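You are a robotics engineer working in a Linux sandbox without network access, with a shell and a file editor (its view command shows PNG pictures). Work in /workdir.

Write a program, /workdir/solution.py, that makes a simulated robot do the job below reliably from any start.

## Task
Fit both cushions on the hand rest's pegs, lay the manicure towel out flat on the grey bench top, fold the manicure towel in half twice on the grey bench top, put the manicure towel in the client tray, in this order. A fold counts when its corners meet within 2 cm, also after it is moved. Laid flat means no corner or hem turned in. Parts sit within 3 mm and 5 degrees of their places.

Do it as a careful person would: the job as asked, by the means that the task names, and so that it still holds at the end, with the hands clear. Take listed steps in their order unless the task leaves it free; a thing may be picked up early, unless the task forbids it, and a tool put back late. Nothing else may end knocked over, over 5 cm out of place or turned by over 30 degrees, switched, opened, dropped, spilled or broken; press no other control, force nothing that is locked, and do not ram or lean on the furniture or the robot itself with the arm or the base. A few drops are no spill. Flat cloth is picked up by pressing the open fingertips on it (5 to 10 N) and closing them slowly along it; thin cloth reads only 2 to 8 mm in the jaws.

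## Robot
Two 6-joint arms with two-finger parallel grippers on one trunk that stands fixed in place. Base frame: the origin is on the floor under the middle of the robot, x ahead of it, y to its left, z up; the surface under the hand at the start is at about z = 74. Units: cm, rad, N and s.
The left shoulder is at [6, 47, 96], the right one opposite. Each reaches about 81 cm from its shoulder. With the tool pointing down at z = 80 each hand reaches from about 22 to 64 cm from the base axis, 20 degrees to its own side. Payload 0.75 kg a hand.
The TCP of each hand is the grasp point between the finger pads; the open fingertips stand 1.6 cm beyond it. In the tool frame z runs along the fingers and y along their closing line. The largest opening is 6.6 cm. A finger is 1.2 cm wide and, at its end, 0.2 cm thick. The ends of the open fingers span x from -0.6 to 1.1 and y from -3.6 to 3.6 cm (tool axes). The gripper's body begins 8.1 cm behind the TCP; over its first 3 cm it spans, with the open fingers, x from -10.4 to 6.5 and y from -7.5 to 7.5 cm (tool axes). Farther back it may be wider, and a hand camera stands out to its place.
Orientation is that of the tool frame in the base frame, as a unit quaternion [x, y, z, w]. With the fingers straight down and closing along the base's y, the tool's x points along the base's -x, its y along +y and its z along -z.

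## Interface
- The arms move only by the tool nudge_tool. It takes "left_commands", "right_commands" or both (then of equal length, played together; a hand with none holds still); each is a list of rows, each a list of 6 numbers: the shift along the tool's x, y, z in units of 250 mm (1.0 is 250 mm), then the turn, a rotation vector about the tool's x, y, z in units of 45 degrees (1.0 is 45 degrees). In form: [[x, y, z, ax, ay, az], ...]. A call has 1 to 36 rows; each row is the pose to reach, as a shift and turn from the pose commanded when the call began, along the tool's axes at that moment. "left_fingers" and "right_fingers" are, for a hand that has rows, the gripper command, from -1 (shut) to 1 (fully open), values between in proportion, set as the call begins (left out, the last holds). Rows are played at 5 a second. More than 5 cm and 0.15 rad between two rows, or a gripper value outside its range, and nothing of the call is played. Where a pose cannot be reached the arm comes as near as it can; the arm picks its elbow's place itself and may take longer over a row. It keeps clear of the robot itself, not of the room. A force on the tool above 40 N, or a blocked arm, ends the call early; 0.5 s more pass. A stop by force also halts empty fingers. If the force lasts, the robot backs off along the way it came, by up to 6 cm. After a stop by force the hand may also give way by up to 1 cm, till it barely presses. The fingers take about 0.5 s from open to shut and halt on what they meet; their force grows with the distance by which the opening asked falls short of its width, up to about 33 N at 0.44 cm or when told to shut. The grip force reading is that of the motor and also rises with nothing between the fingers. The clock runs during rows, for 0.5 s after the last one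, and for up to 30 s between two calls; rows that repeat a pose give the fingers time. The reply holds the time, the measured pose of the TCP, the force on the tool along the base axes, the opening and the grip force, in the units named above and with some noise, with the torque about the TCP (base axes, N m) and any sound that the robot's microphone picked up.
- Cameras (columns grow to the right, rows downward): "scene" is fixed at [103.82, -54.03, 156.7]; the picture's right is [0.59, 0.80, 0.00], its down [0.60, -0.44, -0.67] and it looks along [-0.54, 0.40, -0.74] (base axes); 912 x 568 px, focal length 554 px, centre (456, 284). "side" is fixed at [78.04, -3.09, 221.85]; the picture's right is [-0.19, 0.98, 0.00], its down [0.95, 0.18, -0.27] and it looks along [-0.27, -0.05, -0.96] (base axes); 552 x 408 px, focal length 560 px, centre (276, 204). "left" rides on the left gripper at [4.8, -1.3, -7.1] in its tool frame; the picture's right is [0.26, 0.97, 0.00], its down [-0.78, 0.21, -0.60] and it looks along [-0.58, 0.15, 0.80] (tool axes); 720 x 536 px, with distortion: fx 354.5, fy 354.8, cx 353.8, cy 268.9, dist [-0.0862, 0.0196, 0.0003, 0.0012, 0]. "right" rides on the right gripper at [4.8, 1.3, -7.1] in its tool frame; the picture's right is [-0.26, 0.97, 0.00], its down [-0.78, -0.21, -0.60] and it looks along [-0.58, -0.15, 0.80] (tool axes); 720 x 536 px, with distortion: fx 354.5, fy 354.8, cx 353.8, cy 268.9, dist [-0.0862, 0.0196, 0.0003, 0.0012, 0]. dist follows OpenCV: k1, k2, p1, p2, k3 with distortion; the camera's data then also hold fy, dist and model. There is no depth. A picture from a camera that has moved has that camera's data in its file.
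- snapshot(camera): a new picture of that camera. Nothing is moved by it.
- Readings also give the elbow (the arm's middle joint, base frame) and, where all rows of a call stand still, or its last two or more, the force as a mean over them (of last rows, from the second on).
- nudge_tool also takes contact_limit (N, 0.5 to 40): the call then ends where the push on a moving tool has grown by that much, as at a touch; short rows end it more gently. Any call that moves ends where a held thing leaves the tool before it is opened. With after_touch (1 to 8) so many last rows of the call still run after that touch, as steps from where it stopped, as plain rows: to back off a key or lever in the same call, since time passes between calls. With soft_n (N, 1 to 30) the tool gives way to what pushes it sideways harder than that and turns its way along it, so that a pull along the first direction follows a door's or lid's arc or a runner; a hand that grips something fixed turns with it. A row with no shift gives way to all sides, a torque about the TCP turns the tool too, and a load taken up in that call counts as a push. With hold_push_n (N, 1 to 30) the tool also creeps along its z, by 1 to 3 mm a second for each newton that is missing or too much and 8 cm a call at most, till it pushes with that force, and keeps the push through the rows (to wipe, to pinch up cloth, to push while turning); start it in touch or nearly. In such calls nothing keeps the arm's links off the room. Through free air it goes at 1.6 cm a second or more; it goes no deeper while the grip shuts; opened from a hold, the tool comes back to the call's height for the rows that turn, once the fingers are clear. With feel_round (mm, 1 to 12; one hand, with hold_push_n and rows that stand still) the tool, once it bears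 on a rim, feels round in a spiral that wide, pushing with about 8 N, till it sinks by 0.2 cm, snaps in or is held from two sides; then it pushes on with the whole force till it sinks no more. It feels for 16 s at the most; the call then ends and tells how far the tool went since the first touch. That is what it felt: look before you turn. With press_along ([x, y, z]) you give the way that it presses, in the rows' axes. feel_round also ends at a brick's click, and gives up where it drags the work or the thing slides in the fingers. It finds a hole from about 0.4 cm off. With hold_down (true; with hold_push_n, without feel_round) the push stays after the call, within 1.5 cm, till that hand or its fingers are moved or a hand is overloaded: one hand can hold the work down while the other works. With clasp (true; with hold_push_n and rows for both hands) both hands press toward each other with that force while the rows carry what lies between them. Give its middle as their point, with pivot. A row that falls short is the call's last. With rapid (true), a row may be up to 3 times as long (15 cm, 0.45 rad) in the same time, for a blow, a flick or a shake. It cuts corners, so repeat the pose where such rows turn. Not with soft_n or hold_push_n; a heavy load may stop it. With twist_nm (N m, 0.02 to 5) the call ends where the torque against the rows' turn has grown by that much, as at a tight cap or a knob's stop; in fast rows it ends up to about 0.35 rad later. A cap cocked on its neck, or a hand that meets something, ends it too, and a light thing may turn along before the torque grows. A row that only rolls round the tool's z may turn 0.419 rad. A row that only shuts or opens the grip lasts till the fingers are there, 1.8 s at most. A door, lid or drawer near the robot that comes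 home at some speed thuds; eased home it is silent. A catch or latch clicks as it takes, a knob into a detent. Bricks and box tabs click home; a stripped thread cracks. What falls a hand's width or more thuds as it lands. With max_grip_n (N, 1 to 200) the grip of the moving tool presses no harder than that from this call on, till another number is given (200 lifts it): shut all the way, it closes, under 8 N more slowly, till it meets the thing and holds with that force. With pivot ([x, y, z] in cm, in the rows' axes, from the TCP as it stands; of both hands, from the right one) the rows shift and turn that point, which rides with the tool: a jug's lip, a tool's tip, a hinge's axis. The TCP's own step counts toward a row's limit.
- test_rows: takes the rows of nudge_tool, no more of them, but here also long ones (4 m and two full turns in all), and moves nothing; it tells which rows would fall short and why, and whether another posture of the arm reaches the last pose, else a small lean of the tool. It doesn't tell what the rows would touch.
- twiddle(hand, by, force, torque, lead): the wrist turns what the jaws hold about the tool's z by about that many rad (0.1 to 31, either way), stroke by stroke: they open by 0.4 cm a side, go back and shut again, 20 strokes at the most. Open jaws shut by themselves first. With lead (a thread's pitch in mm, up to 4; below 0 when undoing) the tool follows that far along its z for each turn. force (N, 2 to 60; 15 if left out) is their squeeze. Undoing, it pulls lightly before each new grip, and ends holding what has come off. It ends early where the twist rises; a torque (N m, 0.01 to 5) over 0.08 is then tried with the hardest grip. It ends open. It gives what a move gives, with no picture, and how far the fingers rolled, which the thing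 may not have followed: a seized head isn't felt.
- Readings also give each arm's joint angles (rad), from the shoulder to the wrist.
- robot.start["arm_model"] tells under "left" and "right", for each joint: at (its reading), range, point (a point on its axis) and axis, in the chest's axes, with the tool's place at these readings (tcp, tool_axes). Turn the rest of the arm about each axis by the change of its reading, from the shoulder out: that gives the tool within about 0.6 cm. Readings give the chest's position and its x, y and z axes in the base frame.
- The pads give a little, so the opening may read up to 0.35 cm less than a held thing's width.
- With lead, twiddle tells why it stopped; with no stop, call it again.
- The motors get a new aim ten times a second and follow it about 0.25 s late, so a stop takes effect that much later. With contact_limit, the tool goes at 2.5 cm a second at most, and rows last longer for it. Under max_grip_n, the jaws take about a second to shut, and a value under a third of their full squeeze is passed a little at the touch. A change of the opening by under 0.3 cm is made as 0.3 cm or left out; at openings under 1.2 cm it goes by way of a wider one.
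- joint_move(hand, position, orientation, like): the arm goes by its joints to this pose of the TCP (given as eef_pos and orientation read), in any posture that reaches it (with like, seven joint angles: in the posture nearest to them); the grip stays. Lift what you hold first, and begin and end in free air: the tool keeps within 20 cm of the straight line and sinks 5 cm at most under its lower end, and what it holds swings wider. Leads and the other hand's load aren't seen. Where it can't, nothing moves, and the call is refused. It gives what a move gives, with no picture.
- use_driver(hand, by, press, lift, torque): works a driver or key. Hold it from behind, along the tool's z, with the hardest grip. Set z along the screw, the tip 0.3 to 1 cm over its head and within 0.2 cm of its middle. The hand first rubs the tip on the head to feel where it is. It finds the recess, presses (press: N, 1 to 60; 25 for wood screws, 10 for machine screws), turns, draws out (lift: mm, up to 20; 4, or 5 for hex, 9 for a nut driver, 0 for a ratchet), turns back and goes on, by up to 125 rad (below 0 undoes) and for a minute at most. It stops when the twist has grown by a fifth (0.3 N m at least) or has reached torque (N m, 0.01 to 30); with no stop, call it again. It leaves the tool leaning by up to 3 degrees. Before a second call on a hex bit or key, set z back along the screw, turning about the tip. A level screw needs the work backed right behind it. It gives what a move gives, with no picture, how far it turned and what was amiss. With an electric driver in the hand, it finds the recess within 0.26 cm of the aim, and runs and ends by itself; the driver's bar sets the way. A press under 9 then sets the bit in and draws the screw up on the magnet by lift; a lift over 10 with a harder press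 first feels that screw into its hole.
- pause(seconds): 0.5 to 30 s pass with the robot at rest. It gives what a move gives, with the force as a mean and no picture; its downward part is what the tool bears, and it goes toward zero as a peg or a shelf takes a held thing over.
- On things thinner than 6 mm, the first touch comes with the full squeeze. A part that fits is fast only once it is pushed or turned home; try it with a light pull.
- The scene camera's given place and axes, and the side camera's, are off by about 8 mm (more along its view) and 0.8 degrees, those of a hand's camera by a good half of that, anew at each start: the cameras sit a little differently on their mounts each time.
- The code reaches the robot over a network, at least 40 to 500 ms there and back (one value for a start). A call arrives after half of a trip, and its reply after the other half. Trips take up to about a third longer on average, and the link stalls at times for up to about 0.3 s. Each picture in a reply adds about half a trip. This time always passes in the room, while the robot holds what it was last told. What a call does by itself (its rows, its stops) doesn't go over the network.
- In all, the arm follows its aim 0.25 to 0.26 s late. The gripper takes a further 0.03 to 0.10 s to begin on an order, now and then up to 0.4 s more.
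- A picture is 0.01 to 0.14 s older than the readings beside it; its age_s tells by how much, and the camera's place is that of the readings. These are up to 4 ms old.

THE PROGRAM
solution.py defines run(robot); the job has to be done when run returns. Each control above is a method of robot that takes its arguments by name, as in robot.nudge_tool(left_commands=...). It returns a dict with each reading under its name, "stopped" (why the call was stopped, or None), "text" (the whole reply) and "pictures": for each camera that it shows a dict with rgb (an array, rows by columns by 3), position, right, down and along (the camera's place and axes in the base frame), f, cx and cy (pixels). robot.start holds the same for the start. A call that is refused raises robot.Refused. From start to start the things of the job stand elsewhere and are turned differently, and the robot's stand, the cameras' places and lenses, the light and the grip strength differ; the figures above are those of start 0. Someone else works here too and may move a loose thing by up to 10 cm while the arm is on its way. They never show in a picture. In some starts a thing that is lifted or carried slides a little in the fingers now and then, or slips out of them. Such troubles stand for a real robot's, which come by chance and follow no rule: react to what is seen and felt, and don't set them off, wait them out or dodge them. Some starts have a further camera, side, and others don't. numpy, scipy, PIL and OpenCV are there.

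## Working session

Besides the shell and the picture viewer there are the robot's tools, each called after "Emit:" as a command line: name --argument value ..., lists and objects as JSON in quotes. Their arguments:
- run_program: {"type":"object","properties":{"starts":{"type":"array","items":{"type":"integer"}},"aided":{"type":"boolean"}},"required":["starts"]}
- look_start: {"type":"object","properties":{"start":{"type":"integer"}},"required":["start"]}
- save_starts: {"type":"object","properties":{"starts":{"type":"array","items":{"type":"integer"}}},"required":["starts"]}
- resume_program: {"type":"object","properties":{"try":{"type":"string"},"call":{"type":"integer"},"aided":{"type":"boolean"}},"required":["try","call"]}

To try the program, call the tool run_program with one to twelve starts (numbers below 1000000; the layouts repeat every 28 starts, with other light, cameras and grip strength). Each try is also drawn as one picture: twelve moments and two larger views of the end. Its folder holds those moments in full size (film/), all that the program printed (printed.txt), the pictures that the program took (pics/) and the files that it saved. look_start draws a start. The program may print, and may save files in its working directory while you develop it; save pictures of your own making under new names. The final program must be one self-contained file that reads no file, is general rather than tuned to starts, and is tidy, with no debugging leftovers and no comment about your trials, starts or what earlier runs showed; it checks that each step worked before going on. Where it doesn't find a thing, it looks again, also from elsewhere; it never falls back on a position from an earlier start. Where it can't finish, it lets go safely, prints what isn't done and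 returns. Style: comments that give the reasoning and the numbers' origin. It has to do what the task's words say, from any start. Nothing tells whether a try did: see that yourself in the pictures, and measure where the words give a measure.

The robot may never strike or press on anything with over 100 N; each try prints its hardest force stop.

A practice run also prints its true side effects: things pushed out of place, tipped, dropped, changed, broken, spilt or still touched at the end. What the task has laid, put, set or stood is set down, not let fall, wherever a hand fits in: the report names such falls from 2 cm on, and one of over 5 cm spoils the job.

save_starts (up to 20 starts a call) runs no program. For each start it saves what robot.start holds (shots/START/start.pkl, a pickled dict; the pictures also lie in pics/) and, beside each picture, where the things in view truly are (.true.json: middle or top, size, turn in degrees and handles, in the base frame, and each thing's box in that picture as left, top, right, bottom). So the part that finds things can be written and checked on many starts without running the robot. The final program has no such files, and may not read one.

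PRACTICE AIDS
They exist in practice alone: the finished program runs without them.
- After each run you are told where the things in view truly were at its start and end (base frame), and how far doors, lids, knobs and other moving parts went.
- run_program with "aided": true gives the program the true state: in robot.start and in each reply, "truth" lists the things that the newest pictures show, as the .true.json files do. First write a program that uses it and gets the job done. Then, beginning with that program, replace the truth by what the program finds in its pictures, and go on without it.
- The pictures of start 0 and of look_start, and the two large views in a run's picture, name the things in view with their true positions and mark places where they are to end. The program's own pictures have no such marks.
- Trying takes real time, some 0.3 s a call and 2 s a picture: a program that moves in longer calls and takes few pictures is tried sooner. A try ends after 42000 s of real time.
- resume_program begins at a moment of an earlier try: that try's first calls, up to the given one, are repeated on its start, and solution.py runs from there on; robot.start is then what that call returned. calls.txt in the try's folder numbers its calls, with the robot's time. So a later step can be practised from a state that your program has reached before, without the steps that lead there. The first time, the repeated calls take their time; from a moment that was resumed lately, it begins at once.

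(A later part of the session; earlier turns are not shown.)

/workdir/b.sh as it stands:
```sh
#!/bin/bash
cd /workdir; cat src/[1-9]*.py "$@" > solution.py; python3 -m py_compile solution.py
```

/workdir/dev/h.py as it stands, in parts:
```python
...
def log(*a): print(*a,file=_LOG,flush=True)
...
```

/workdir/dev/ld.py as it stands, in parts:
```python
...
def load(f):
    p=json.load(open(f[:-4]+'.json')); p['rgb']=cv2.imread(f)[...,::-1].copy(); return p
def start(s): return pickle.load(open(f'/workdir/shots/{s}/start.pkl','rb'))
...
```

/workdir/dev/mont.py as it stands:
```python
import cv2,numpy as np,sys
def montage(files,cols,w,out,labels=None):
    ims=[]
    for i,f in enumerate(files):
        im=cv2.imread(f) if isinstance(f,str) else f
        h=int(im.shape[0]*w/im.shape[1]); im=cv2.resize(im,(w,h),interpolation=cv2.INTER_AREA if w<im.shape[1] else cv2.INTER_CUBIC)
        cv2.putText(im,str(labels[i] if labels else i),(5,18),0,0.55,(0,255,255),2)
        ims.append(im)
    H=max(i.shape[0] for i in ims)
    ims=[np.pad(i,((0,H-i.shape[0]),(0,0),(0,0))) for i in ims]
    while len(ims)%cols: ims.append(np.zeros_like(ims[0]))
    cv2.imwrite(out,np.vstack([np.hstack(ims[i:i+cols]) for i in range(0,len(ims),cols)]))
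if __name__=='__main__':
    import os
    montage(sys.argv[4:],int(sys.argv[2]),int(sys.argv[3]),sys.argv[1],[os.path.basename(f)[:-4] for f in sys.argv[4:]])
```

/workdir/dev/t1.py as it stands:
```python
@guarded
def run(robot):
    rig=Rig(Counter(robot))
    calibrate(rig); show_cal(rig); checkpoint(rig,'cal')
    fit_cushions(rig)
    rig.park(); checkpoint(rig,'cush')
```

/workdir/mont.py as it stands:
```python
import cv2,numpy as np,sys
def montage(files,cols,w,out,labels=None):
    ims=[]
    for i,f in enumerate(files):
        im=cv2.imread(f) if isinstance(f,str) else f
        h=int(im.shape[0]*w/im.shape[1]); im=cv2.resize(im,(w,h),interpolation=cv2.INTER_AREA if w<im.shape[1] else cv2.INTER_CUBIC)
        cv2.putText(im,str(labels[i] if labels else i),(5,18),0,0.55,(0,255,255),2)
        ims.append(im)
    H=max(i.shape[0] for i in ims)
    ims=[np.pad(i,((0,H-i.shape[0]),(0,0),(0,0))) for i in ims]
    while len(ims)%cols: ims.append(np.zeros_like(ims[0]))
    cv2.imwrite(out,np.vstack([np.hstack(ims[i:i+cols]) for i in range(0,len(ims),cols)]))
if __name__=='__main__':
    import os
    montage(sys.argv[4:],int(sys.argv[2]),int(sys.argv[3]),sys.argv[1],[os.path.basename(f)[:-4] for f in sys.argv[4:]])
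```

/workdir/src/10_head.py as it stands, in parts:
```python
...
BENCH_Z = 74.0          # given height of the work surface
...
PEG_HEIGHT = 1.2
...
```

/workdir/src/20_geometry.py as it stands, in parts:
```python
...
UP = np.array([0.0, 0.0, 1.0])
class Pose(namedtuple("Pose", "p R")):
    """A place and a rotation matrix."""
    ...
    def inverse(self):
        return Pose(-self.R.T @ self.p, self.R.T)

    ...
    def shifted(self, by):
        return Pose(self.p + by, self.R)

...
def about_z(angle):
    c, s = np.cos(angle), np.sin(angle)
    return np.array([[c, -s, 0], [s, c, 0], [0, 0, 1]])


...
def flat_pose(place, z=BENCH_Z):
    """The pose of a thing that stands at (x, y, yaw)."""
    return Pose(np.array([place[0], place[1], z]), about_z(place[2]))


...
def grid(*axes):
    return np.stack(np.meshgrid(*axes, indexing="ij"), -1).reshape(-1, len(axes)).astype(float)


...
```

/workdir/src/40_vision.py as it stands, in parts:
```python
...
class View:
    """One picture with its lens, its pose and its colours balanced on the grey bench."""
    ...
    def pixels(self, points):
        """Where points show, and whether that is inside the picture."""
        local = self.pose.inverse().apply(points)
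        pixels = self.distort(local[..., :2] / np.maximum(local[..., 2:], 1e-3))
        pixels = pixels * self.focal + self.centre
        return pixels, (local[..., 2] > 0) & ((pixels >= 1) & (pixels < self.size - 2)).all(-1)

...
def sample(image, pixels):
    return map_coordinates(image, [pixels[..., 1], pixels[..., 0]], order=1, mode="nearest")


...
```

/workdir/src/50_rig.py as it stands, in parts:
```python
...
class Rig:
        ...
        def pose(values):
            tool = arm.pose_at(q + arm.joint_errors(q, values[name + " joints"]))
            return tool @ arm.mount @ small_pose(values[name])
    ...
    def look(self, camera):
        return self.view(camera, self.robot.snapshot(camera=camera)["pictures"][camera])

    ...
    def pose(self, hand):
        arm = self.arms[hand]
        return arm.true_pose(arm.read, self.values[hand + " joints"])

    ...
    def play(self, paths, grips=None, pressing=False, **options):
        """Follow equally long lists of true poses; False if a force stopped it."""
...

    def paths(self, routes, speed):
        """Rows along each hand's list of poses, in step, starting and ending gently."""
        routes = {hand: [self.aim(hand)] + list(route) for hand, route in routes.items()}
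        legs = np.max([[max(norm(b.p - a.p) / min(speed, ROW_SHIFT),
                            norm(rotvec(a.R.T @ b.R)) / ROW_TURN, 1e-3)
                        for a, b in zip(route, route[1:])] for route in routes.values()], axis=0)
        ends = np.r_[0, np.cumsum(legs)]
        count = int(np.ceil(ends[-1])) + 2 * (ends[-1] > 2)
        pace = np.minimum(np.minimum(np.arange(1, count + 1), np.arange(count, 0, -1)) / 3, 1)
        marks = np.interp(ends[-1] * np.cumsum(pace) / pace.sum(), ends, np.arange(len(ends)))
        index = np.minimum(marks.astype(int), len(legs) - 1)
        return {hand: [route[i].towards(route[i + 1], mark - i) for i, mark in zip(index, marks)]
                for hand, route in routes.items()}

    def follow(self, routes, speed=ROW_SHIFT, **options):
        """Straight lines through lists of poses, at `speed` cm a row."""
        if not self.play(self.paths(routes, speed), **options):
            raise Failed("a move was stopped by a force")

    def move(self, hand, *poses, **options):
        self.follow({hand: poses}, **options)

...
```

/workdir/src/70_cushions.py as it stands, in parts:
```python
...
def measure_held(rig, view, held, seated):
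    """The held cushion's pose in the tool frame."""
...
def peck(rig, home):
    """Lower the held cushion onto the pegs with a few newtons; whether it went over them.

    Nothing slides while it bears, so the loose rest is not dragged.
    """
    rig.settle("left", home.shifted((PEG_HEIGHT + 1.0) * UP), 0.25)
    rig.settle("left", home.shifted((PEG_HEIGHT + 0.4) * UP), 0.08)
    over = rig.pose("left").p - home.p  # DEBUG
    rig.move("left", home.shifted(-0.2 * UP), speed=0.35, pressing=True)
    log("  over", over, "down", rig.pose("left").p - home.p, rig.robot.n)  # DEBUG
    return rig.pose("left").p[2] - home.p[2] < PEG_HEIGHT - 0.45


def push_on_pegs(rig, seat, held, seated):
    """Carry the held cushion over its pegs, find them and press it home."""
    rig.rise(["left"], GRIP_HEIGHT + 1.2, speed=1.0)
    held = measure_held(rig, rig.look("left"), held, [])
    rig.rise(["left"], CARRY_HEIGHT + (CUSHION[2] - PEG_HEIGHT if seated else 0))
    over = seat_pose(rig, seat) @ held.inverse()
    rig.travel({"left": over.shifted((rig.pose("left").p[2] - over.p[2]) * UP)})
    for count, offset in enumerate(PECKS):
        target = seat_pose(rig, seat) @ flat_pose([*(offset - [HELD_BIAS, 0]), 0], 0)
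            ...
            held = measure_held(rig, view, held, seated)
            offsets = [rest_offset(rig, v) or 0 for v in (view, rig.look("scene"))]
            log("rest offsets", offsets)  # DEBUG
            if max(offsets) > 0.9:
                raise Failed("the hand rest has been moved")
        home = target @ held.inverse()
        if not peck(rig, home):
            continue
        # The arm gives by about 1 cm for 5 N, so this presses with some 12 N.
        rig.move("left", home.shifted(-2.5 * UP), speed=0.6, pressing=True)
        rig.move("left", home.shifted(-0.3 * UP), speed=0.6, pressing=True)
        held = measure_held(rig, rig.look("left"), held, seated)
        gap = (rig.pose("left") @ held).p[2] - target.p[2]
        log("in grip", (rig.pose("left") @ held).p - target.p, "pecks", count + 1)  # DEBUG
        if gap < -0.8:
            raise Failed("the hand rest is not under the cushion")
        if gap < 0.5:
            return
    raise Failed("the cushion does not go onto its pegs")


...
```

```bash
cd /workdir && grep -v '^left\|^right\|^scene\|^side' runs/012_start0/log.txt | cut -c1-200; echo; grep -v '^left\|^right\|^scene\|^side' runs/012_start7/log.txt | cut -c1-200 | head -90
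```

```text
rest [ 59.03  25.2  -89.58]
res [0.12 0.13 0.48 0.22 0.31 0.08 0.48 0.25 0.19 0.47 0.13 0.66 0.25 0.14 0.1  0.19]
== checkpoint cal call 30
rest offsets [np.float64(0.11132666368005073), np.float64(0.08250794421269876)]
  over [ 0.05 -0.06  1.67] down [ 0.14 -0.04  1.07] 54
  over [0.01 0.04 1.78] down [ 0.2  -0.06  1.15] 59
  over [-0.03 -0.04  1.42] down [0.13 0.04 1.16] 62
rest offsets [np.float64(0.09618359018800308), np.float64(0.10692380302277014)]
  over [ 0.02 -0.06  1.56] down [ 0.08 -0.09  1.1 ] 68
  over [ 0.02 -0.01  1.48] down [ 0.3  -0.24  1.22] 71
  over [-0.    0.02  1.58] down [-0.03 -0.03  1.15] 77
rest offsets [np.float64(0.010846510224514367), np.float64(0.09154009253468927)]
  over [-0.04  0.05  1.52] down [ 0.05 -0.    0.45] 81
in grip [ 0.11 -0.07  0.09] pecks 7
track [-0.02 -0.09 -0.01] [np.float64(0.026801856511441634), np.float64(0.010097218062244857)]
seat 1 [-0.05  0.11 -0.07] [-0.32 -0.44  0.21] 0.41593884552693644
seat -1 [0. 0. 0.] [0. 0. 0.] inf
rest offsets [np.float64(0.13712593245002802), np.float64(0.10530538889848828)]
  over [0.04 0.03 1.45] down [ 0.32 -0.18  1.19] 113
  over [-0.03  0.02  1.51] down [0.05 0.05 1.06] 118
  over [ 0.04 -0.04  1.68] down [ 0.21 -0.04  1.16] 124
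rest offsets [np.float64(0.11116087454354333), np.float64(0.07714901640523601)]
  over [-0.05  0.    1.69] down [ 0.04 -0.1   0.95] 130
  over [-0.01  0.01  1.48] down [0.11 0.12 0.07] 135
in grip [ 0.2   0.04 -0.13] pecks 5
track [ 0.11 -0.   -0.01] [np.float64(0.027620317205628082), np.float64(0.03135612131095815)]
seat 1 [-0.07  0.03 -0.04] [-0.21 -0.56  0.41] 0.38054417515732725
seat -1 [-0.08 -0.12  0.02] [ 0.24 -0.82 -0.26] 0.2956901506817742
== checkpoint cush call 146

rest [44.99 24.3  89.89]
res [0.19 0.45 0.4  0.17 0.35 0.26 0.21 0.29 0.12 0.4  0.35 0.33 0.38 0.19 0.38 0.08 0.09 0.22]
== checkpoint cal call 34
rest offsets [np.float64(0.028660634544430928), np.float64(0.04486791377963303)]
  over [ 0.01 -0.02  1.57] down [ 0.4  -0.24  1.11] 57
  over [-0.02  0.04  1.49] down [ 0.08 -0.12  0.15] 63
track [ 0.04  0.08 -0.02] [np.float64(0.02732058232927212), np.float64(0.012388254043531615)]
seat 1 [-0.2  -0.27 -0.77] [ 0.31 -1.79  0.23] 228.38105745935462
seat -1 [-0.02 -0.37 -1.2 ] [ 0.47 -1.    0.33] 199.70398298480052
rest offsets [np.float64(0.08234010872226835), np.float64(0.04728899802623166)]
  over [-0.04  0.05  1.56] down [ 0.09 -0.03 -0.08] 97
track [-0.01  0.05 -0.01] [np.float64(0.027576075511689394), np.float64(0.015629044690280283)]
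seat 1 [-0.19 -0.28 -0.81] [ 0.32 -1.86  0.27] 221.93688722525656
seat -1 [-0.01 -0.37 -1.2 ] [ 0.48 -0.72  0.24] 196.38553206950803
rest offsets [np.float64(0.0689719780158566), np.float64(0.042432723957810455)]
  over [-0.03  0.    1.52] down [ 0.01 -0.02 -0.06] 128
track [-0.03  0.03 -0.01] [np.float64(0.023284275988923596), np.float64(0.011449663836772357)]
seat 1 [-0.19 -0.28 -0.82] [ 0.33 -1.91  0.28] 222.86230967904484
seat -1 [-0.01 -0.37 -1.22] [ 0.49 -0.72  0.24] 196.22716214820517
rest offsets [np.float64(0.076542114269896), np.float64(0.02613516136236219)]
  over [-0.04  0.04  1.59] down [ 0.46 -0.38  1.08] 161
  over [ 0.04 -0.03  1.48] down [ 0.08 -0.1   0.93] 165
  over [-0.01 -0.14  1.61] down [ 0.39 -0.27  1.03] 173
rest offsets [np.float64(0.024735957673094857), np.float64(0.04276856300940796)]
  over [-0.05 -0.04  1.65] down [-0.12 -0.24  0.05] 179
track [ 0.03 -0.04 -0.02] [np.float64(0.034721249874948394), np.float64(0.02615671234463611)]
seat 1 [-0.18 -0.28 -0.83] [ 0.33 -1.94  0.31] 218.3726869919473
seat -1 [-0.01 -0.37 -1.2 ] [ 0.48 -0.51  0.18] 194.93396234877108
rest offsets [np.float64(0.0716494748212802), np.float64(0.025246862461490372)]
  over [0.07 0.01 1.58] down [ 0.07 -0.12  1.01] 211
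  over [-0.04 -0.03  1.46] down [ 0.45 -0.35  1.08] 219
  over [-0.05  0.04  1.53] down [0.01 0.07 0.91] 224
rest offsets [np.float64(0.13653088111556366), np.float64(0.09967735084022386)]
  over [-0.11 -0.11  1.51] down [-0.08 -0.09  1.05] 235
  over [-0.   -0.04  1.55] down [0.03 0.01 1.11] 242
  over [-0.01  0.02  1.51] down [ 0.32 -0.18  1.14] 247
rest offsets [np.float64(0.1821195319079615), np.float64(0.09463506520243069)]
  over [ 0.06 -0.03  1.66] down [ 0.15 -0.    1.1 ] 257
  over [ 0.05 -0.04  1.49] down [ 0.35 -0.32  1.16] 262
  over [0.06 0.03 1.62] down [ 0.04 -0.09  1.07] 266
rest offsets [np.float64(0.11141001489078262), np.float64(0.09764630177087304)]
  over [0.08 0.05 1.59] down [ 0.64 -0.31  1.29] 277
  over [-0.04 -0.06  1.6 ] down [ 0.26 -0.33  1.28] 285
  over [-0.05  0.04  1.6 ] down [ 0.02 -0.15  0.26] 288
track [-0.07  0.13 -0.01] [np.float64(0.028636371535205526), np.float64(0.007386501564767138)]
seat 1 [-0.18 -0.28 -0.83] [ 0.32 -1.94  0.33] 221.93831479513338
seat -1 [-0.01 -0.37 -1.18] [ 0.48 -0.42  0.15] 199.9411184981563
rest offsets [np.float64(0.11856843712355955), np.float64(0.04489522583611109)]
  over [0.05 0.   1.53] down [ 0.03 -0.11  0.97] 321
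  over [ 0.03 -0.15  1.63] down [ 0.02 -0.05  0.93] 329
  over [-0.02 -0.11  1.57] down [ 0.42 -0.2   1.09] 338
rest offsets [np.float64(0.10678243782031605), np.float64(0.06364860100706893)]
  over [0.04 0.02 1.67] down [ 0.37 -0.19  1.12] 345
  over [ 0.06 -0.02  1.65] down [ 0.16 -0.04  1.01] 352
  over [-0.02 -0.03  1.53] down [ 0.28 -0.12  1.1 ] 358
rest offsets [np.float64(0.06302724243345839), np.float64(0.057163864389829)]
  over [-0.01 -0.06  1.56] down [ 0.01 -0.05  0.13] 365
track [-0.15  0.05 -0.01] [np.float64(0.034305372483415364), np.float64(0.0181558638322185)]
seat 1 [-0.18 -0.29 -0.86] [ 0.33 -2.    0.33] 216.3189355875672
seat -1 [-0.01 -0.37 -1.22] [ 0.49 -0.35  0.12] 195.0723155131793
rest offsets [np.float64(0.0492509682952546), np.float64(0.017456549944817774)]
  over [-0.02 -0.02  1.52] down [ 0.46 -0.27  1.12] 400
  over [-0.06 -0.03  1.65] down [ 0.06 -0.1   0.96] 405
  over [ 0.05 -0.13  1.6 ] down [0.07 0.03 0.94] 413
rest offsets [np.float64(0.045685941644316594), np.float64(0.02727495066386717)]
  over [ 0.04 -0.02  1.52] down [-0.06 -0.08  0.05] 421
track [-0.07  0.18 -0.01] [np.float64(0.030143580137074254), np.float64(0.008925213458027274)]
seat 1 [-0.16 -0.3  -0.9 ] [ 0.35 -2.05  0.39] 215.79860167277923
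seat -1 [-0.   -0.37 -1.21] [ 0.49  0.12 -0.01] 196.5561116114204
Traceback (most recent call last):
  File "solution.py", line 1122, in g
    try: f(robot)
         ~^^^^^^^
  File "solution.py", line 1129, in run
    fit_cushions(rig)
    ~~~~~~~~~~~~^^^^^
  File "solution.py", line 1073, in fit_cushions
    raise Failed(f"only {len(seated)} of the two cushions could be fitted")
<run_path>.Failed: only 0 of the two cushions could be fitted
```

```bash
cd /workdir && python3 - <<'E'
p='src/70_cushions.py'; s=open(p).read()
old=s[s.index("    log(\"  over\", over"):s.index("def push_on_pegs(")]
new='''    down = rig.pose("left").p - home.p  # DEBUG
    if PEG_HEIGHT - 0.45 < rig.pose("left").p[2] - home.p[2] < PEG_HEIGHT - 0.05:
        # The pegs' chamfers have caught the holes' rims: a wiggle breaks the friction there.
        axis = flat_pose([*home.p[:2], 0], home.p[2] - 0.3)
        rig.move("left", *[axis @ flat_pose([0, 0, turn], 0) @ flat_pose([*home.p[:2], 0], home.p[2]).inverse() @ home
                           for turn in (0.04, -0.04, 0.04, -0.04, 0)], speed=0.35, pressing=True)
    log("  over", over, "down", down, "then", rig.pose("left").p - home.p, rig.robot.n, rig.arms["left"].force)  # DEBUG
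    return rig.pose("left").p[2] - home.p[2] < PEG_HEIGHT - 0.45


'''
s=s.replace(old,new)
old=s[s.index("        # The arm gives by about 1 cm for 5 N"):s.index("        held = measure_held(rig, rig.look(\"left\"), held, seated)\n        gap")]
new='''        # The arm gives by 1 cm for 5 to 15 N, by its posture.
        rig.play(rig.paths({"left": [home.shifted(-1.2 * UP), home.shifted(-0.2 * UP)]}, 0.5),
                 pressing=True)
'''
s=s.replace(old,new)
open(p,'w').write(s)
p='src/50_rig.py'; s=open(p).read()
print(s[s.index("    def paths("):s.index("    def follow(")])
E
```

```text
    def paths(self, routes, speed):
        """Rows along each hand's list of poses, in step, starting and ending gently."""
        routes = {hand: [self.aim(hand)] + list(route) for hand, route in routes.items()}
        legs = np.max([[max(norm(b.p - a.p) / min(speed, ROW_SHIFT),
                            norm(rotvec(a.R.T @ b.R)) / ROW_TURN, 1e-3)
                        for a, b in zip(route, route[1:])] for route in routes.values()], axis=0)
        ends = np.r_[0, np.cumsum(legs)]
        count = int(np.ceil(ends[-1])) + 2 * (ends[-1] > 2)
        pace = np.minimum(np.minimum(np.arange(1, count + 1), np.arange(count, 0, -1)) / 3, 1)
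        marks = np.interp(ends[-1] * np.cumsum(pace) / pace.sum(), ends, np.arange(len(ends)))
        index = np.minimum(marks.astype(int), len(legs) - 1)
        return {hand: [route[i].towards(route[i + 1], mark - i) for i, mark in zip(index, marks)]
                for hand, route in routes.items()}
```

```bash
cd /workdir && python3 - <<'E'
p='src/70_cushions.py'; s=open(p).read()
old=s[s.index("        axis = flat_pose([*home.p[:2], 0]"):s.index("    log(\"  over\", over")]
new='''        rig.play({"left": [Pose(home.p - 0.4 * UP, about_z(turn) @ home.R)
                           for turn in np.repeat([0.04, -0.04, 0.04, -0.04, 0], 2)]}, pressing=True)
'''
s=s.replace(old,new)
old=s[s.index("        rig.play(rig.paths({\"left\": [home.shifted(-1.2"):s.index("        held = measure_held(rig, rig.look(\"left\"), held, seated)\n        gap")]
new='''        rig.play({"left": [home.shifted(-depth * UP) for depth in (0.6, 0.9, 1.2, 1.2, 1.2, 0.7, 0.2)]},
                 pressing=True)
'''
s=s.replace(old,new)
open(p,'w').write(s)
E
./b.sh dev/h.py dev/t1.py
```

```text
(no output)
```

Emit:
run_program --starts '[7,5,20]' --aided true

```text
start 7: the program ran to its end; ended at 142 s after 107 calls; force stops 0; side effects: none; picture: runs/013_start7/film.png
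truly, at the start (base frame, cm): cushion middle [32.0, 28.7, 75.8], turned -72.0 degrees; cushion middle [36.6, 6.5, 75.8], turned -4.0 degrees; manicure towel middle [37.4, -17.9, 76.1], its own corners [[38.6, -9.6, 74.1], [26.7, -15.4, 75.0], [45.4, -26.3, 74.1], [40.7, -11.5, 76.3]], 26% lying open; grey bench top top [48.0, -10.0, 74.0], turned -90.0 degrees; tray top [48.5, -47.3, 74.4], turned -93.0 degrees; hand rest middle [44.0, 24.5, 77.1], turned -90.0 degrees
truly, at the end (base frame, cm): cushion middle [44.0, 29.1, 80.8], turned -91.0 degrees; cushion middle [44.0, 20.1, 80.8], turned -91.0 degrees; manicure towel middle [37.4, -17.9, 76.1], its own corners [[38.6, -9.6, 74.1], [26.7, -15.4, 75.0], [45.4, -26.3, 74.1], [40.7, -11.5, 76.3]], 26% lying open; grey bench top top [48.0, -10.0, 74.0], turned -90.0 degrees; tray top [48.5, -47.3, 74.4], turned -93.0 degrees; hand rest middle [44.0, 24.6, 77.1], turned -90.0 degrees; client tray middle [48.5, -47.3, 75.1], turned -93.0 degrees
Trying again: the cushion has been moved

start 5: the program ran to its end; ended at 149 s after 114 calls; force stops 0; side effects: none; picture: runs/013_start5/film.png
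truly, at the start (base frame, cm): cushion middle [39.5, 39.2, 75.8], turned 127.0 degrees; cushion middle [43.4, 11.7, 75.8], turned -27.0 degrees; manicure towel middle [51.1, -9.8, 76.1], its own corners [[51.1, 1.2, 74.1], [40.4, -8.0, 74.5], [57.4, -20.4, 74.1], [57.5, -4.6, 75.6]], 27% lying open; grey bench top top [58.0, -10.0, 74.0], turned -90.0 degrees; tray top [44.2, -34.8, 74.4], turned -88.0 degrees; hand rest middle [54.0, 24.5, 77.1], turned -90.0 degrees; client tray middle [44.2, -34.8, 75.1], turned -88.0 degrees
truly, at the end (base frame, cm): cushion middle [54.2, 28.9, 80.8], turned -90.0 degrees; cushion middle [54.2, 20.0, 80.8], turned -90.0 degrees; manicure towel middle [51.1, -9.8, 76.1], its own corners [[51.1, 1.2, 74.1], [40.4, -8.0, 74.5], [57.4, -20.4, 74.1], [57.5, -4.6, 75.6]], 27% lying open; grey bench top top [58.0, -10.0, 74.0], turned -90.0 degrees; tray top [44.2, -34.8, 74.4], turned -88.0 degrees; client tray middle [44.2, -34.8, 75.1], turned -88.0 degrees; hand rest middle [54.2, 24.5, 77.1], turned -90.0 degrees

start 20: the program ran to its end; ended at 139 s after 105 calls; force stops 0; side effects: none; picture: runs/013_start20/film.png
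truly, at the start (base frame, cm): cushion middle [36.1, 24.8, 75.8], turned 91.0 degrees; cushion middle [37.6, 4.5, 75.8], turned 2.0 degrees; manicure towel middle [40.0, -16.9, 76.1], its own corners [[40.9, -8.8, 74.1], [29.5, -14.5, 74.1], [45.6, -21.6, 74.1], [43.2, -10.3, 75.3]], 24% lying open; grey bench top top [53.0, -10.0, 74.0], turned -90.0 degrees; tray top [53.7, -35.9, 74.4], turned -86.0 degrees; hand rest middle [49.0, 24.5, 77.1], turned -90.0 degrees; client tray middle [53.7, -35.9, 75.1], turned -86.0 degrees
truly, at the end (base frame, cm): cushion middle [49.1, 19.9, 80.8], turned 89.0 degrees; cushion middle [49.2, 28.9, 80.8], turned -91.0 degrees; manicure towel middle [40.0, -16.9, 76.1], its own corners [[40.9, -8.8, 74.1], [29.5, -14.5, 74.1], [45.6, -21.6, 74.1], [43.2, -10.3, 75.3]], 24% lying open; grey bench top top [53.0, -10.0, 74.0], turned -90.0 degrees; tray top [53.7, -35.9, 74.4], turned -86.0 degrees; hand rest middle [49.2, 24.4, 77.1], turned -91.0 degrees; client tray middle [53.7, -35.9, 75.1], turned -86.0 degrees
```

```bash
cd /workdir && for s in 7 5 20; do echo == $s; grep -v '^left\|^right\|^scene\|^side\|^rest' runs/013_start$s/log.txt | sed 's/np.float64//g' | cut -c1-150 | head -50; done
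```

```text
== 7
res [0.16 0.47 0.4  0.21 0.34 0.31 0.21 0.37 0.12 0.35 0.27 0.29 0.38 0.13 0.34 0.08 0.09 0.22]
== checkpoint cal call 34
  over [0.03 0.04 1.61] down [ 0.07 -0.05 -0.06] then [ 0.07 -0.05 -0.06] 53 [-0.1 -0.4  6.8]
in grip [-0.06  0.04 -0.03] pecks 1
track [-0.    0.08 -0.  ] [(0.028639181340297467), (0.0183413250429849)]
seat 1 [-0.05  0.04 -0.02] [ 0.11 -0.37 -0.26] 0.4476979771530125
seat -1 [0. 0. 0.] [0. 0. 0.] inf
track [-0.01 -0.03 -0.  ] [(0.019460023030433118), (0.019385485956926525)]
seat 1 [-0.08  0.12 -0.08] [-0.26 -0.51 -0.15] 0.35848206022689855
seat -1 [0. 0. 0.] [0. 0. 0.] inf
  over [0.02 0.06 1.49] down [-0.02 -0.04  0.93] then [-0.03 -0.01 -0.15] 98 [ 8.5 -4.1 -1.5]
in grip [ 0.03  0.   -0.2 ] pecks 1
track [ 0.09  0.02 -0.  ] [(0.019580134829304284), (0.021007733725164787)]
seat 1 [-0.06  0.1  -0.12] [-0.34 -0.45 -0.16] 0.3309927883964531
seat -1 [-0.16 -0.07 -0.03] [-0.14 -0.55 -0.58] 0.22047916841895393
== checkpoint cush call 107
== 5
res [0.1  0.52 0.18 0.43 0.2  0.17 0.32 0.32 0.36 0.29 0.26 0.38 0.14 0.46 0.37 0.1  0.1  0.09]
== checkpoint cal call 34
  over [0.07 0.01 1.7 ] down [ 0.53 -0.27  1.16] then [ 0.53 -0.27  1.16] 57 [ 5.1 -0.2 16. ]
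  over [-0.03 -0.01  1.51] down [ 0.35 -0.2   1.17] then [ 0.35 -0.2   1.17] 59 [ 4.3 -2.3 10.4]
  over [0.01 0.01 1.76] down [ 0.29 -0.18  1.16] then [ 0.29 -0.18  1.16] 63 [-1.3  1.2 15. ]
  over [ 0.01 -0.    1.7 ] down [ 0.01 -0.02  0.19] then [ 0.01 -0.02  0.19] 70 [-12.9   6.2   8.3]
in grip [ 0.07 -0.13  0.  ] pecks 4
track [0.1 0.  0. ] [(0.031755513174420893), (0.017942826768439408)]
seat 1 [-0.02  0.04 -0.03] [-0.22 -0.03 -0.18] 0.6655426030803158
seat -1 [0. 0. 0.] [0. 0. 0.] inf
  over [-0.05  0.01  1.53] down [ 0.09 -0.05  1.1 ] then [ 0.11  0.09 -0.12] 104 [14.1  0.3  2. ]
in grip [ 0.1  -0.1  -0.16] pecks 1
track [0.16 0.01 0.  ] [(0.035651814008604385), (0.035736970310609496)]
seat 1 [-0.   -0.05 -0.05] [-0.06  0.02 -0.18] 0.7207824924862516
seat -1 [ 0.03 -0.19  0.03] [ 0.48 -0.49 -0.65] 0.37434500821427236
== checkpoint cush call 114
== 20
res [0.24 0.48 0.39 0.22 0.46 0.28 0.29 0.33 0.19 0.18 0.27 0.26 0.27 0.13 0.3  0.09 0.54 0.17]
== checkpoint cal call 34
  over [ 0.02 -0.03  1.43] down [ 0.06 -0.12  0.99] then [ 0.15 -0.21  0.08] 58 [12.1 -4.6  0.5]
in grip [-0.06 -0.06 -0.02] pecks 1
track [-0.   -0.08 -0.01] [(0.029666592004692505), (0.025269090367183313)]
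seat 1 [-0.04  0.08 -0.08] [-0.47 -0.31  0.34] 0.47808284369792753
seat -1 [0. 0. 0.] [0. 0. 0.] inf
  over [-0.02 -0.02  1.58] down [0.13 0.07 1.06] then [0.31 0.06 0.27] 95 [8.1 0.6 3.6]
in grip [ 0.21 -0.15 -0.23] pecks 1
track [ 0.14 -0.01 -0.02] [(0.05701641619134351)]
seat 1 [-0.    0.05 -0.02] [-0.48 -0.53  0.26] 0.7632875182857062
seat -1 [-0.03 -0.13  0.04] [ 0.26 -1.31 -0.41] 0.3899134683509411
== checkpoint cush call 105
```

```bash
cd /workdir && ls runs/003_start0 runs/003_start0/pics runs/004_start0/pics | head -80; cat dev/e1.py | head -60
```

```text
runs/003_start0:
calls.txt
film
film.png
pics
printed.txt
solution.py

runs/003_start0/pics:
000_left.json
000_left.png
000_right.json
000_right.png
000_scene.json
000_scene.png
000_side.json
000_side.png
003_left.json
003_left.png
005_left.json
005_left.png
008_left.json
008_left.png
010_left.json
010_left.png
014_left.json
014_left.png
015_scene.json
015_scene.png

runs/004_start0/pics:
000_left.json
000_left.png
000_right.json
000_right.png
000_scene.json
000_scene.png
000_side.json
000_side.png
002_right.json
002_right.png
004_right.json
004_right.png
008_right.json
008_right.png
010_right.json
010_right.png
013_right.json
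013_right.png
014_scene.json
014_scene.png
018_right.json
018_right.png
019_scene.json
019_scene.png
020_side.json
020_side.png
022_left.json
022_left.png
023_scene.json
023_scene.png
def run(robot):
    b=Bot(robot)
    t=b.towel(); c=np.array(t['own_corners'])
    h='right'
    p=c[1]+np.array([1.5,0,0])
    R=tool(heading(h,p))
    b.move(left=([35,25,100],DOWN),right=([p[0],p[1],86],R))
    b.look('right')
    b.move(right=([p[0],p[1],78],R),grip={h:0.2})
    b.look('right')
    b.move(right=([p[0],p[1],74],R),step=.5,contact_limit=5); b.show(h,'touch')
    b.play({h:[b.cmd[h]]*5},hold_push_n=7); b.show(h,'push')
    b.look('right')
    b.play({h:[b.cmd[h]]*8},{h:-1},hold_push_n=7); b.show(h,'shut')
    b.look('right')
    b.move(right=([p[0],p[1],85],R)); b.show(h,'up')
    b.look('right'); b.look('scene'); b.tw()
    b.move(right=([44,-10,105],tool(heading(h,p),30)));b.show(h,'up')
    b.move(right=([46,-10,124],tool(heading(h,p),70)),hold=5);b.show(h,'up')
    b.look('right'); b.look('scene'); b.look('side'); b.tw()
    b.move(left=([32,18,103],tool(-60,70)))
    b.look('left'); b.look('scene'); b.tw()
```

View /workdir/runs/013_start5/film.png

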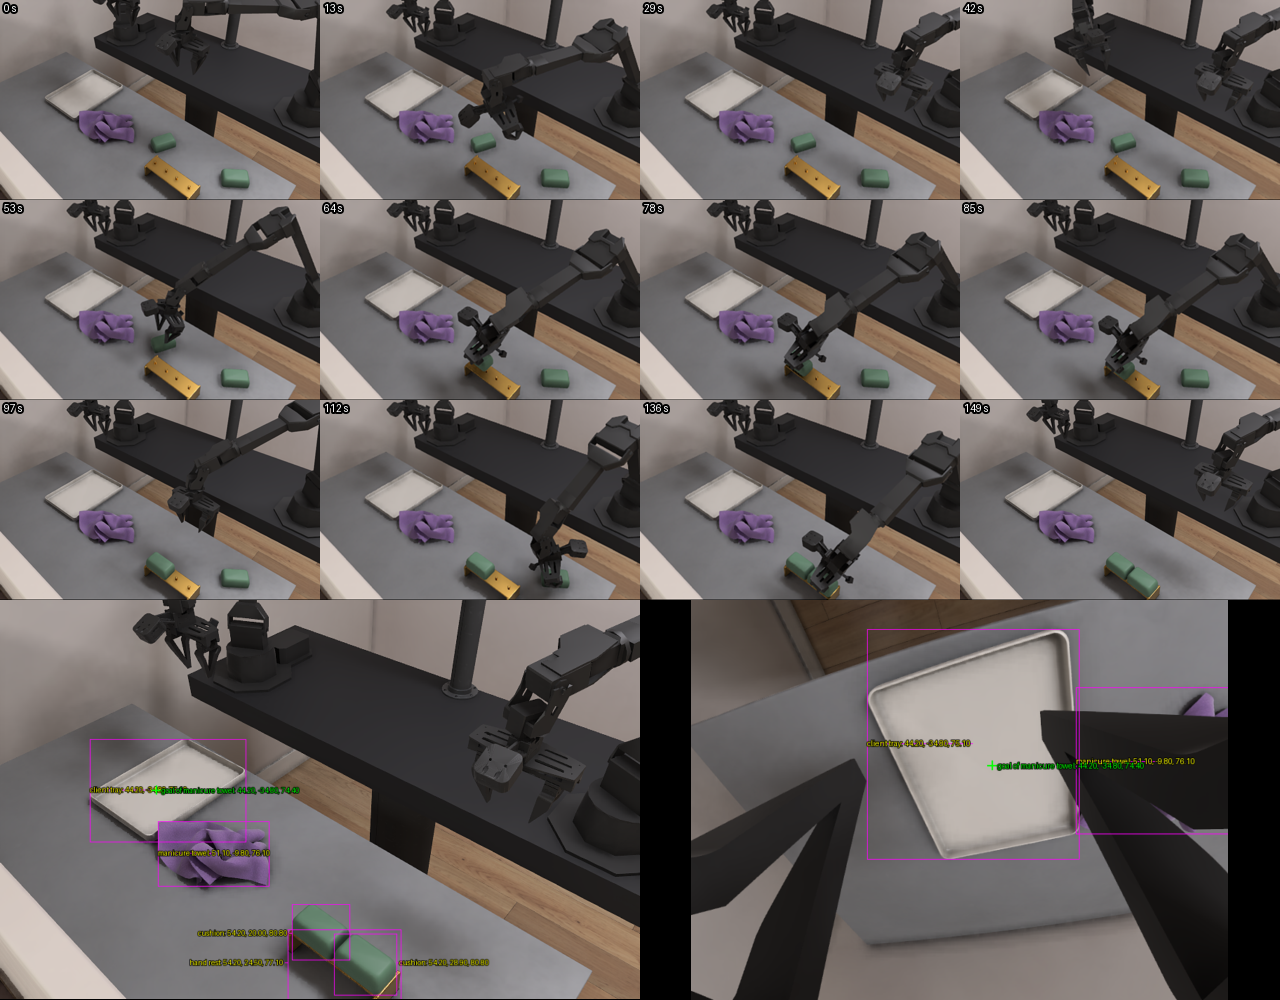

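```bash
cd /workdir && P=runs/004_start0/pics; python3 mont.py v/a.png 4 480 $P/002_right.png $P/004_right.png $P/008_right.png $P/010_right.png $P/013_right.png $P/014_scene.png $P/018_right.png $P/019_scene.png $P/020_side.png $P/022_left.png $P/023_scene.png; cat runs/004_start0/printed.txt | cut -c1-260; python3 -c "
import json
print(json.load(open('shots/0/pics/000_scene.true.json'))['things'][2])
for s in range(0,28):
    import pickle; d=pickle.load(open(f'shots/{s}/start.pkl','rb')); print(s,d['pictures']['scene']['position'],'side' in d['pictures'] and d['pictures']['side']['position'],end='; ')
"
```

```text
  stop: stopped in row 9 (right hand): the force on the tool changed by as much as was asked; the commanded pose now lies on the row's line, as far along as the tool got
touch right pos [37.9  -8.41 75.9 ] cmd [37.9  -8.41 75.9 ] F [1.4 0.5 2.2] open 4.0 gf 0.1
  stop: None
push right pos [37.91 -8.38 75.89] cmd [37.91 -8.38 75.89] F [-4.2 -5.2 15.9] open 4.0 gf 0.1
  stop: None
shut right pos [38.19 -8.05 75.92] cmd [38.19 -8.05 75.92] F [-6.1 -8.1 11.4] open 0.16 gf 33.1
up right pos [37.13 -9.39 82.05] cmd [37.6 -8.7 85. ] F [ 0.9 -0.2 -6. ] open 0.16 gf 33.2
 towel [[46.3, -2.1, 74.1], [36.7, -9.6, 81.3], [50.6, -14.0, 74.1], [47.1, -2.7, 75.2]] 0.26 82.2
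up right pos [ 43.88  -9.98 101.74] cmd [ 44. -10. 105.] F [ 2.   2.1 -4.9] open 0.16 gf 32.8
up right pos [ 46.7   -9.36 120.66] cmd [ 46. -10. 124.] F [ 2.7  3.4 -3.2] open 0.16 gf 33.8
 towel [[46.9, -7.8, 83.7], [46.2, -8.2, 119.7], [48.3, -6.7, 93.9], [51.5, -4.6, 74.1]] 0.15 120.4
 towel [[45.8, -8.3, 83.9], [46.2, -8.3, 119.9], [48.1, -7.3, 94.3], [51.8, -7.3, 74.1]] 0.15 120.6
{'name': 'manicure towel', 'centre': [46.2, -9.8, 76.1], 'corners': [[36.1, -8.7, 74.1], [50.0, -21.0, 75.4], [55.9, -17.2, 75.4], [46.3, 0.5, 75.4]], 'top_z': 82.4, 'own_corners': [[46.4, -2.0, 74.1], [36.1, -8.7, 74.1], [50.8, -13.9, 74.4], [48.3, -3.2, 77.5]], 'lies_open': 0.23, 'box': [419, 248, 499, 345]}
0 [103.82 -54.03 156.7 ] [ 78.04  -3.09 221.85]; 1 [ 81.15  53.82 160.84] [ 56.37 -26.69 197.96]; 2 [ 81.12 -61.52 170.25] [ 68.62   6.65 188.14]; 3 [ 81.2  -81.42 156.86] [ 69.41 -20.97 224.86]; 4 [ 96.46  43.72 162.48] [ 69.   -28.65 197.31]; 5 [ 91.09  55.18 151.42] [ 39.98 -36.1  221.3 ]; 6 [110.74   8.25 171.08] [ 79.74  33.48 222.05]; 7 [ 65.27  70.26 143.06] [ 50.89 -15.89 228.73]; 8 [ 95.23  30.84 167.69] [ 57.51  15.84 226.39]; 9 [ 93.24  89.02 169.67] [ 64.47 -31.39 186.54]; 10 [ 85.66  55.72 147.31] [ 65.7  -26.68 181.45]; 11 [ 77.66  58.5  148.25] [ 66.09 -13.18 182.79]; 12 [ 92.61  34.24 155.97] [ 65.07 -22.02 182.98]; 13 [ 39.84  57.28 172.96] [ 78.04  25.39 221.  ]; 14 [ 60.05  56.01 176.86] [ 49.71   0.9  198.3 ]; 15 [ 49.41  54.02 166.76] [ 71.4   -8.26 190.53]; 16 [ 92.5   44.07 163.03] [ 78.29 -20.34 186.22]; 17 [ 63.77  79.53 146.29] [ 72.95  -6.99 189.19]; 18 [ 95.96 -54.21 167.07] [ 73.19 -41.91 222.57]; 19 [ 83.95  38.63 169.81] [ 65.48 -34.61 220.44]; 20 [ 94.77 -22.3  170.33] [ 70.57  29.19 214.31]; 21 [ 69.66  61.49 146.45] [ 70.16 -35.44 185.35]; 22 [ 91.26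  50.13 147.46] [ 59.49   1.96 189.66]; 23 [105.16  71.14 183.31] [ 64.5   -9.38 191.38]; 24 [ 91.15 -35.19 176.5 ] [ 30.63 -29.39 194.52]; 25 [ 95.89 -30.65 173.11] [ 58.88 -41.04 225.05]; 26 [ 93.26  60.46 146.59] [ 47.45 -34.23 199.79]; 27 [ 87.66  44.7  138.32] [ 55.18  -3.2  181.91]; 
```

View /workdir/v/a.png

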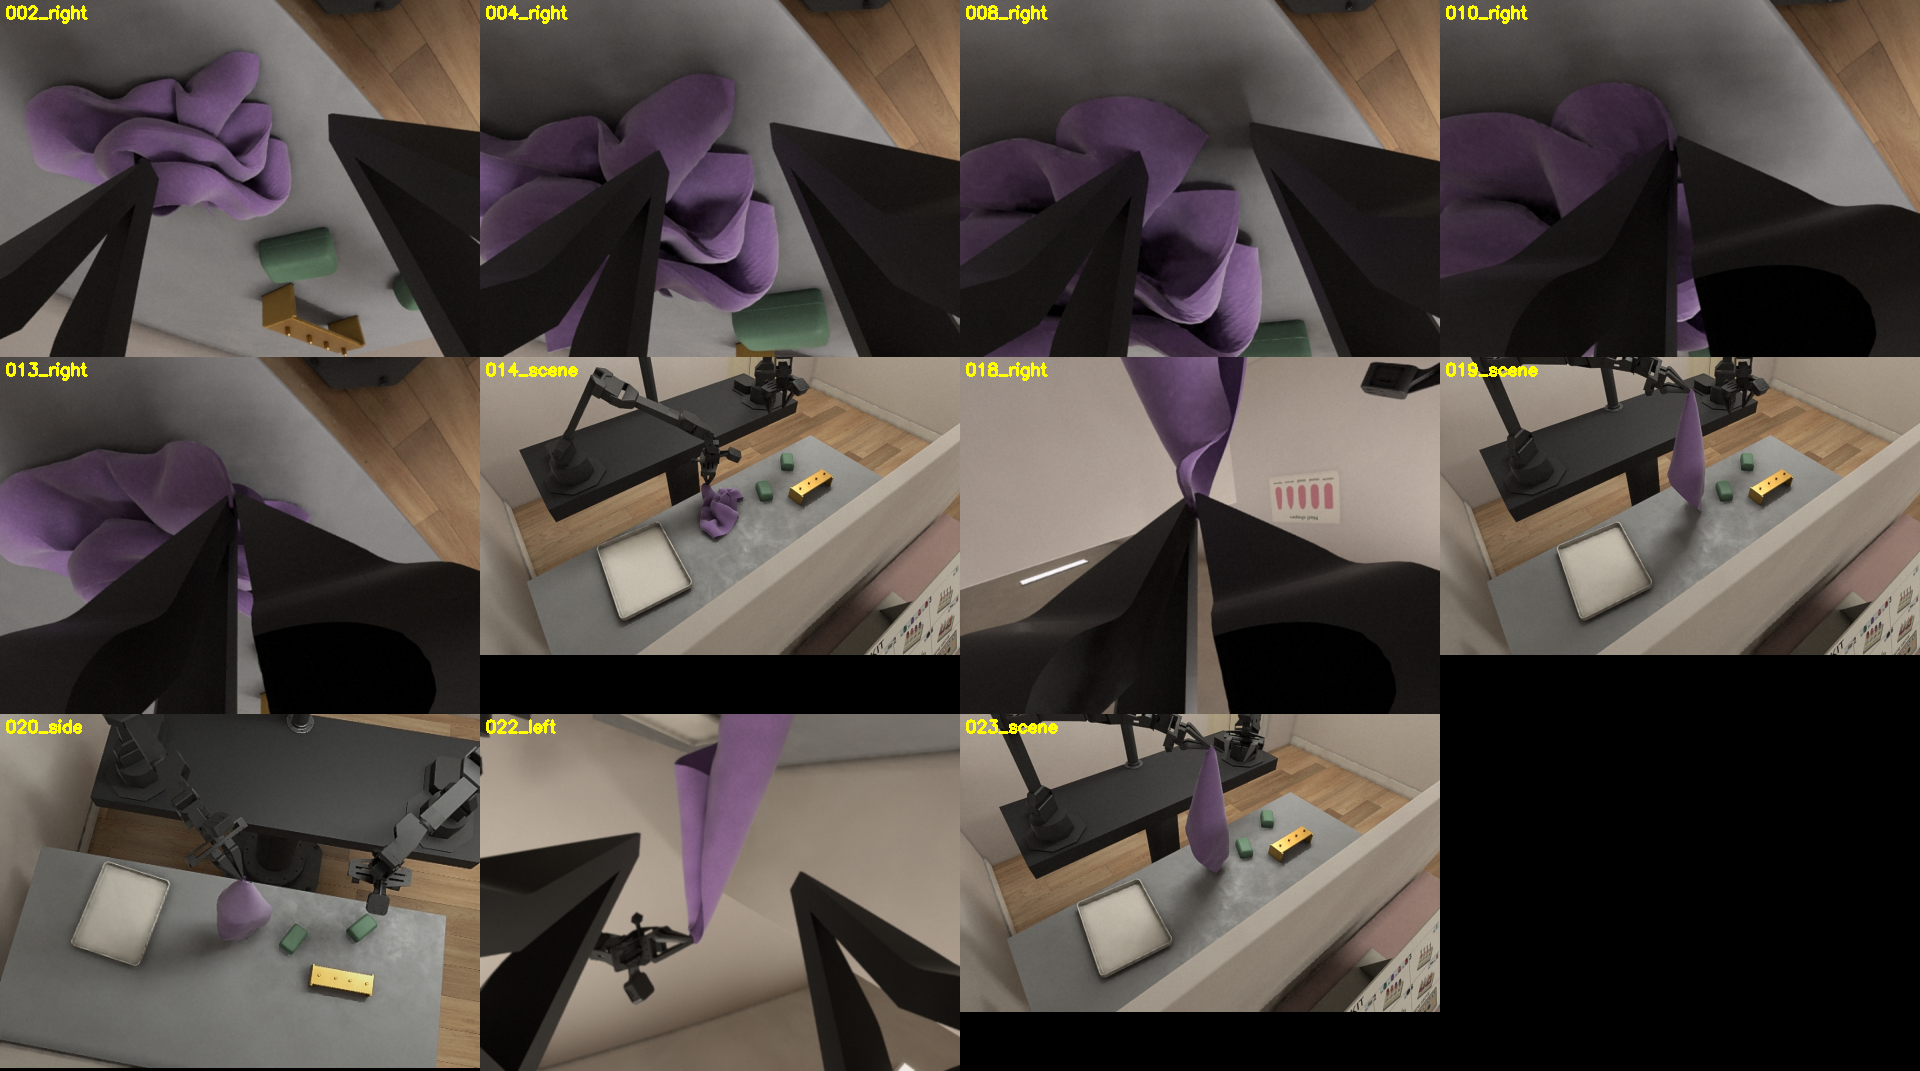

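```bash
cd /workdir && cat > dev/b1.py <<'E'
from ld import *
ims=[]
xs=np.arange(5,80,.4); ys=np.arange(-80,45,.4)
for s in range(0,28,2):
    v=View('scene',start(s)['pictures']['scene'])
    px,seen=v.pixels(grid(xs,ys,[BENCH_Z+1]))
    im=np.stack([sample(v.rgb[...,k],px) for k in (2,1,0)],-1)*seen[:,None]
    ims.append(np.clip(im,0,255).astype(np.uint8).reshape(len(xs),len(ys),3)[::-1,::-1].copy())
montage(ims,5,380,'v/a.png',list(range(0,28,2)))
E
python3 dev/b1.py
```

```text
(no output)
```

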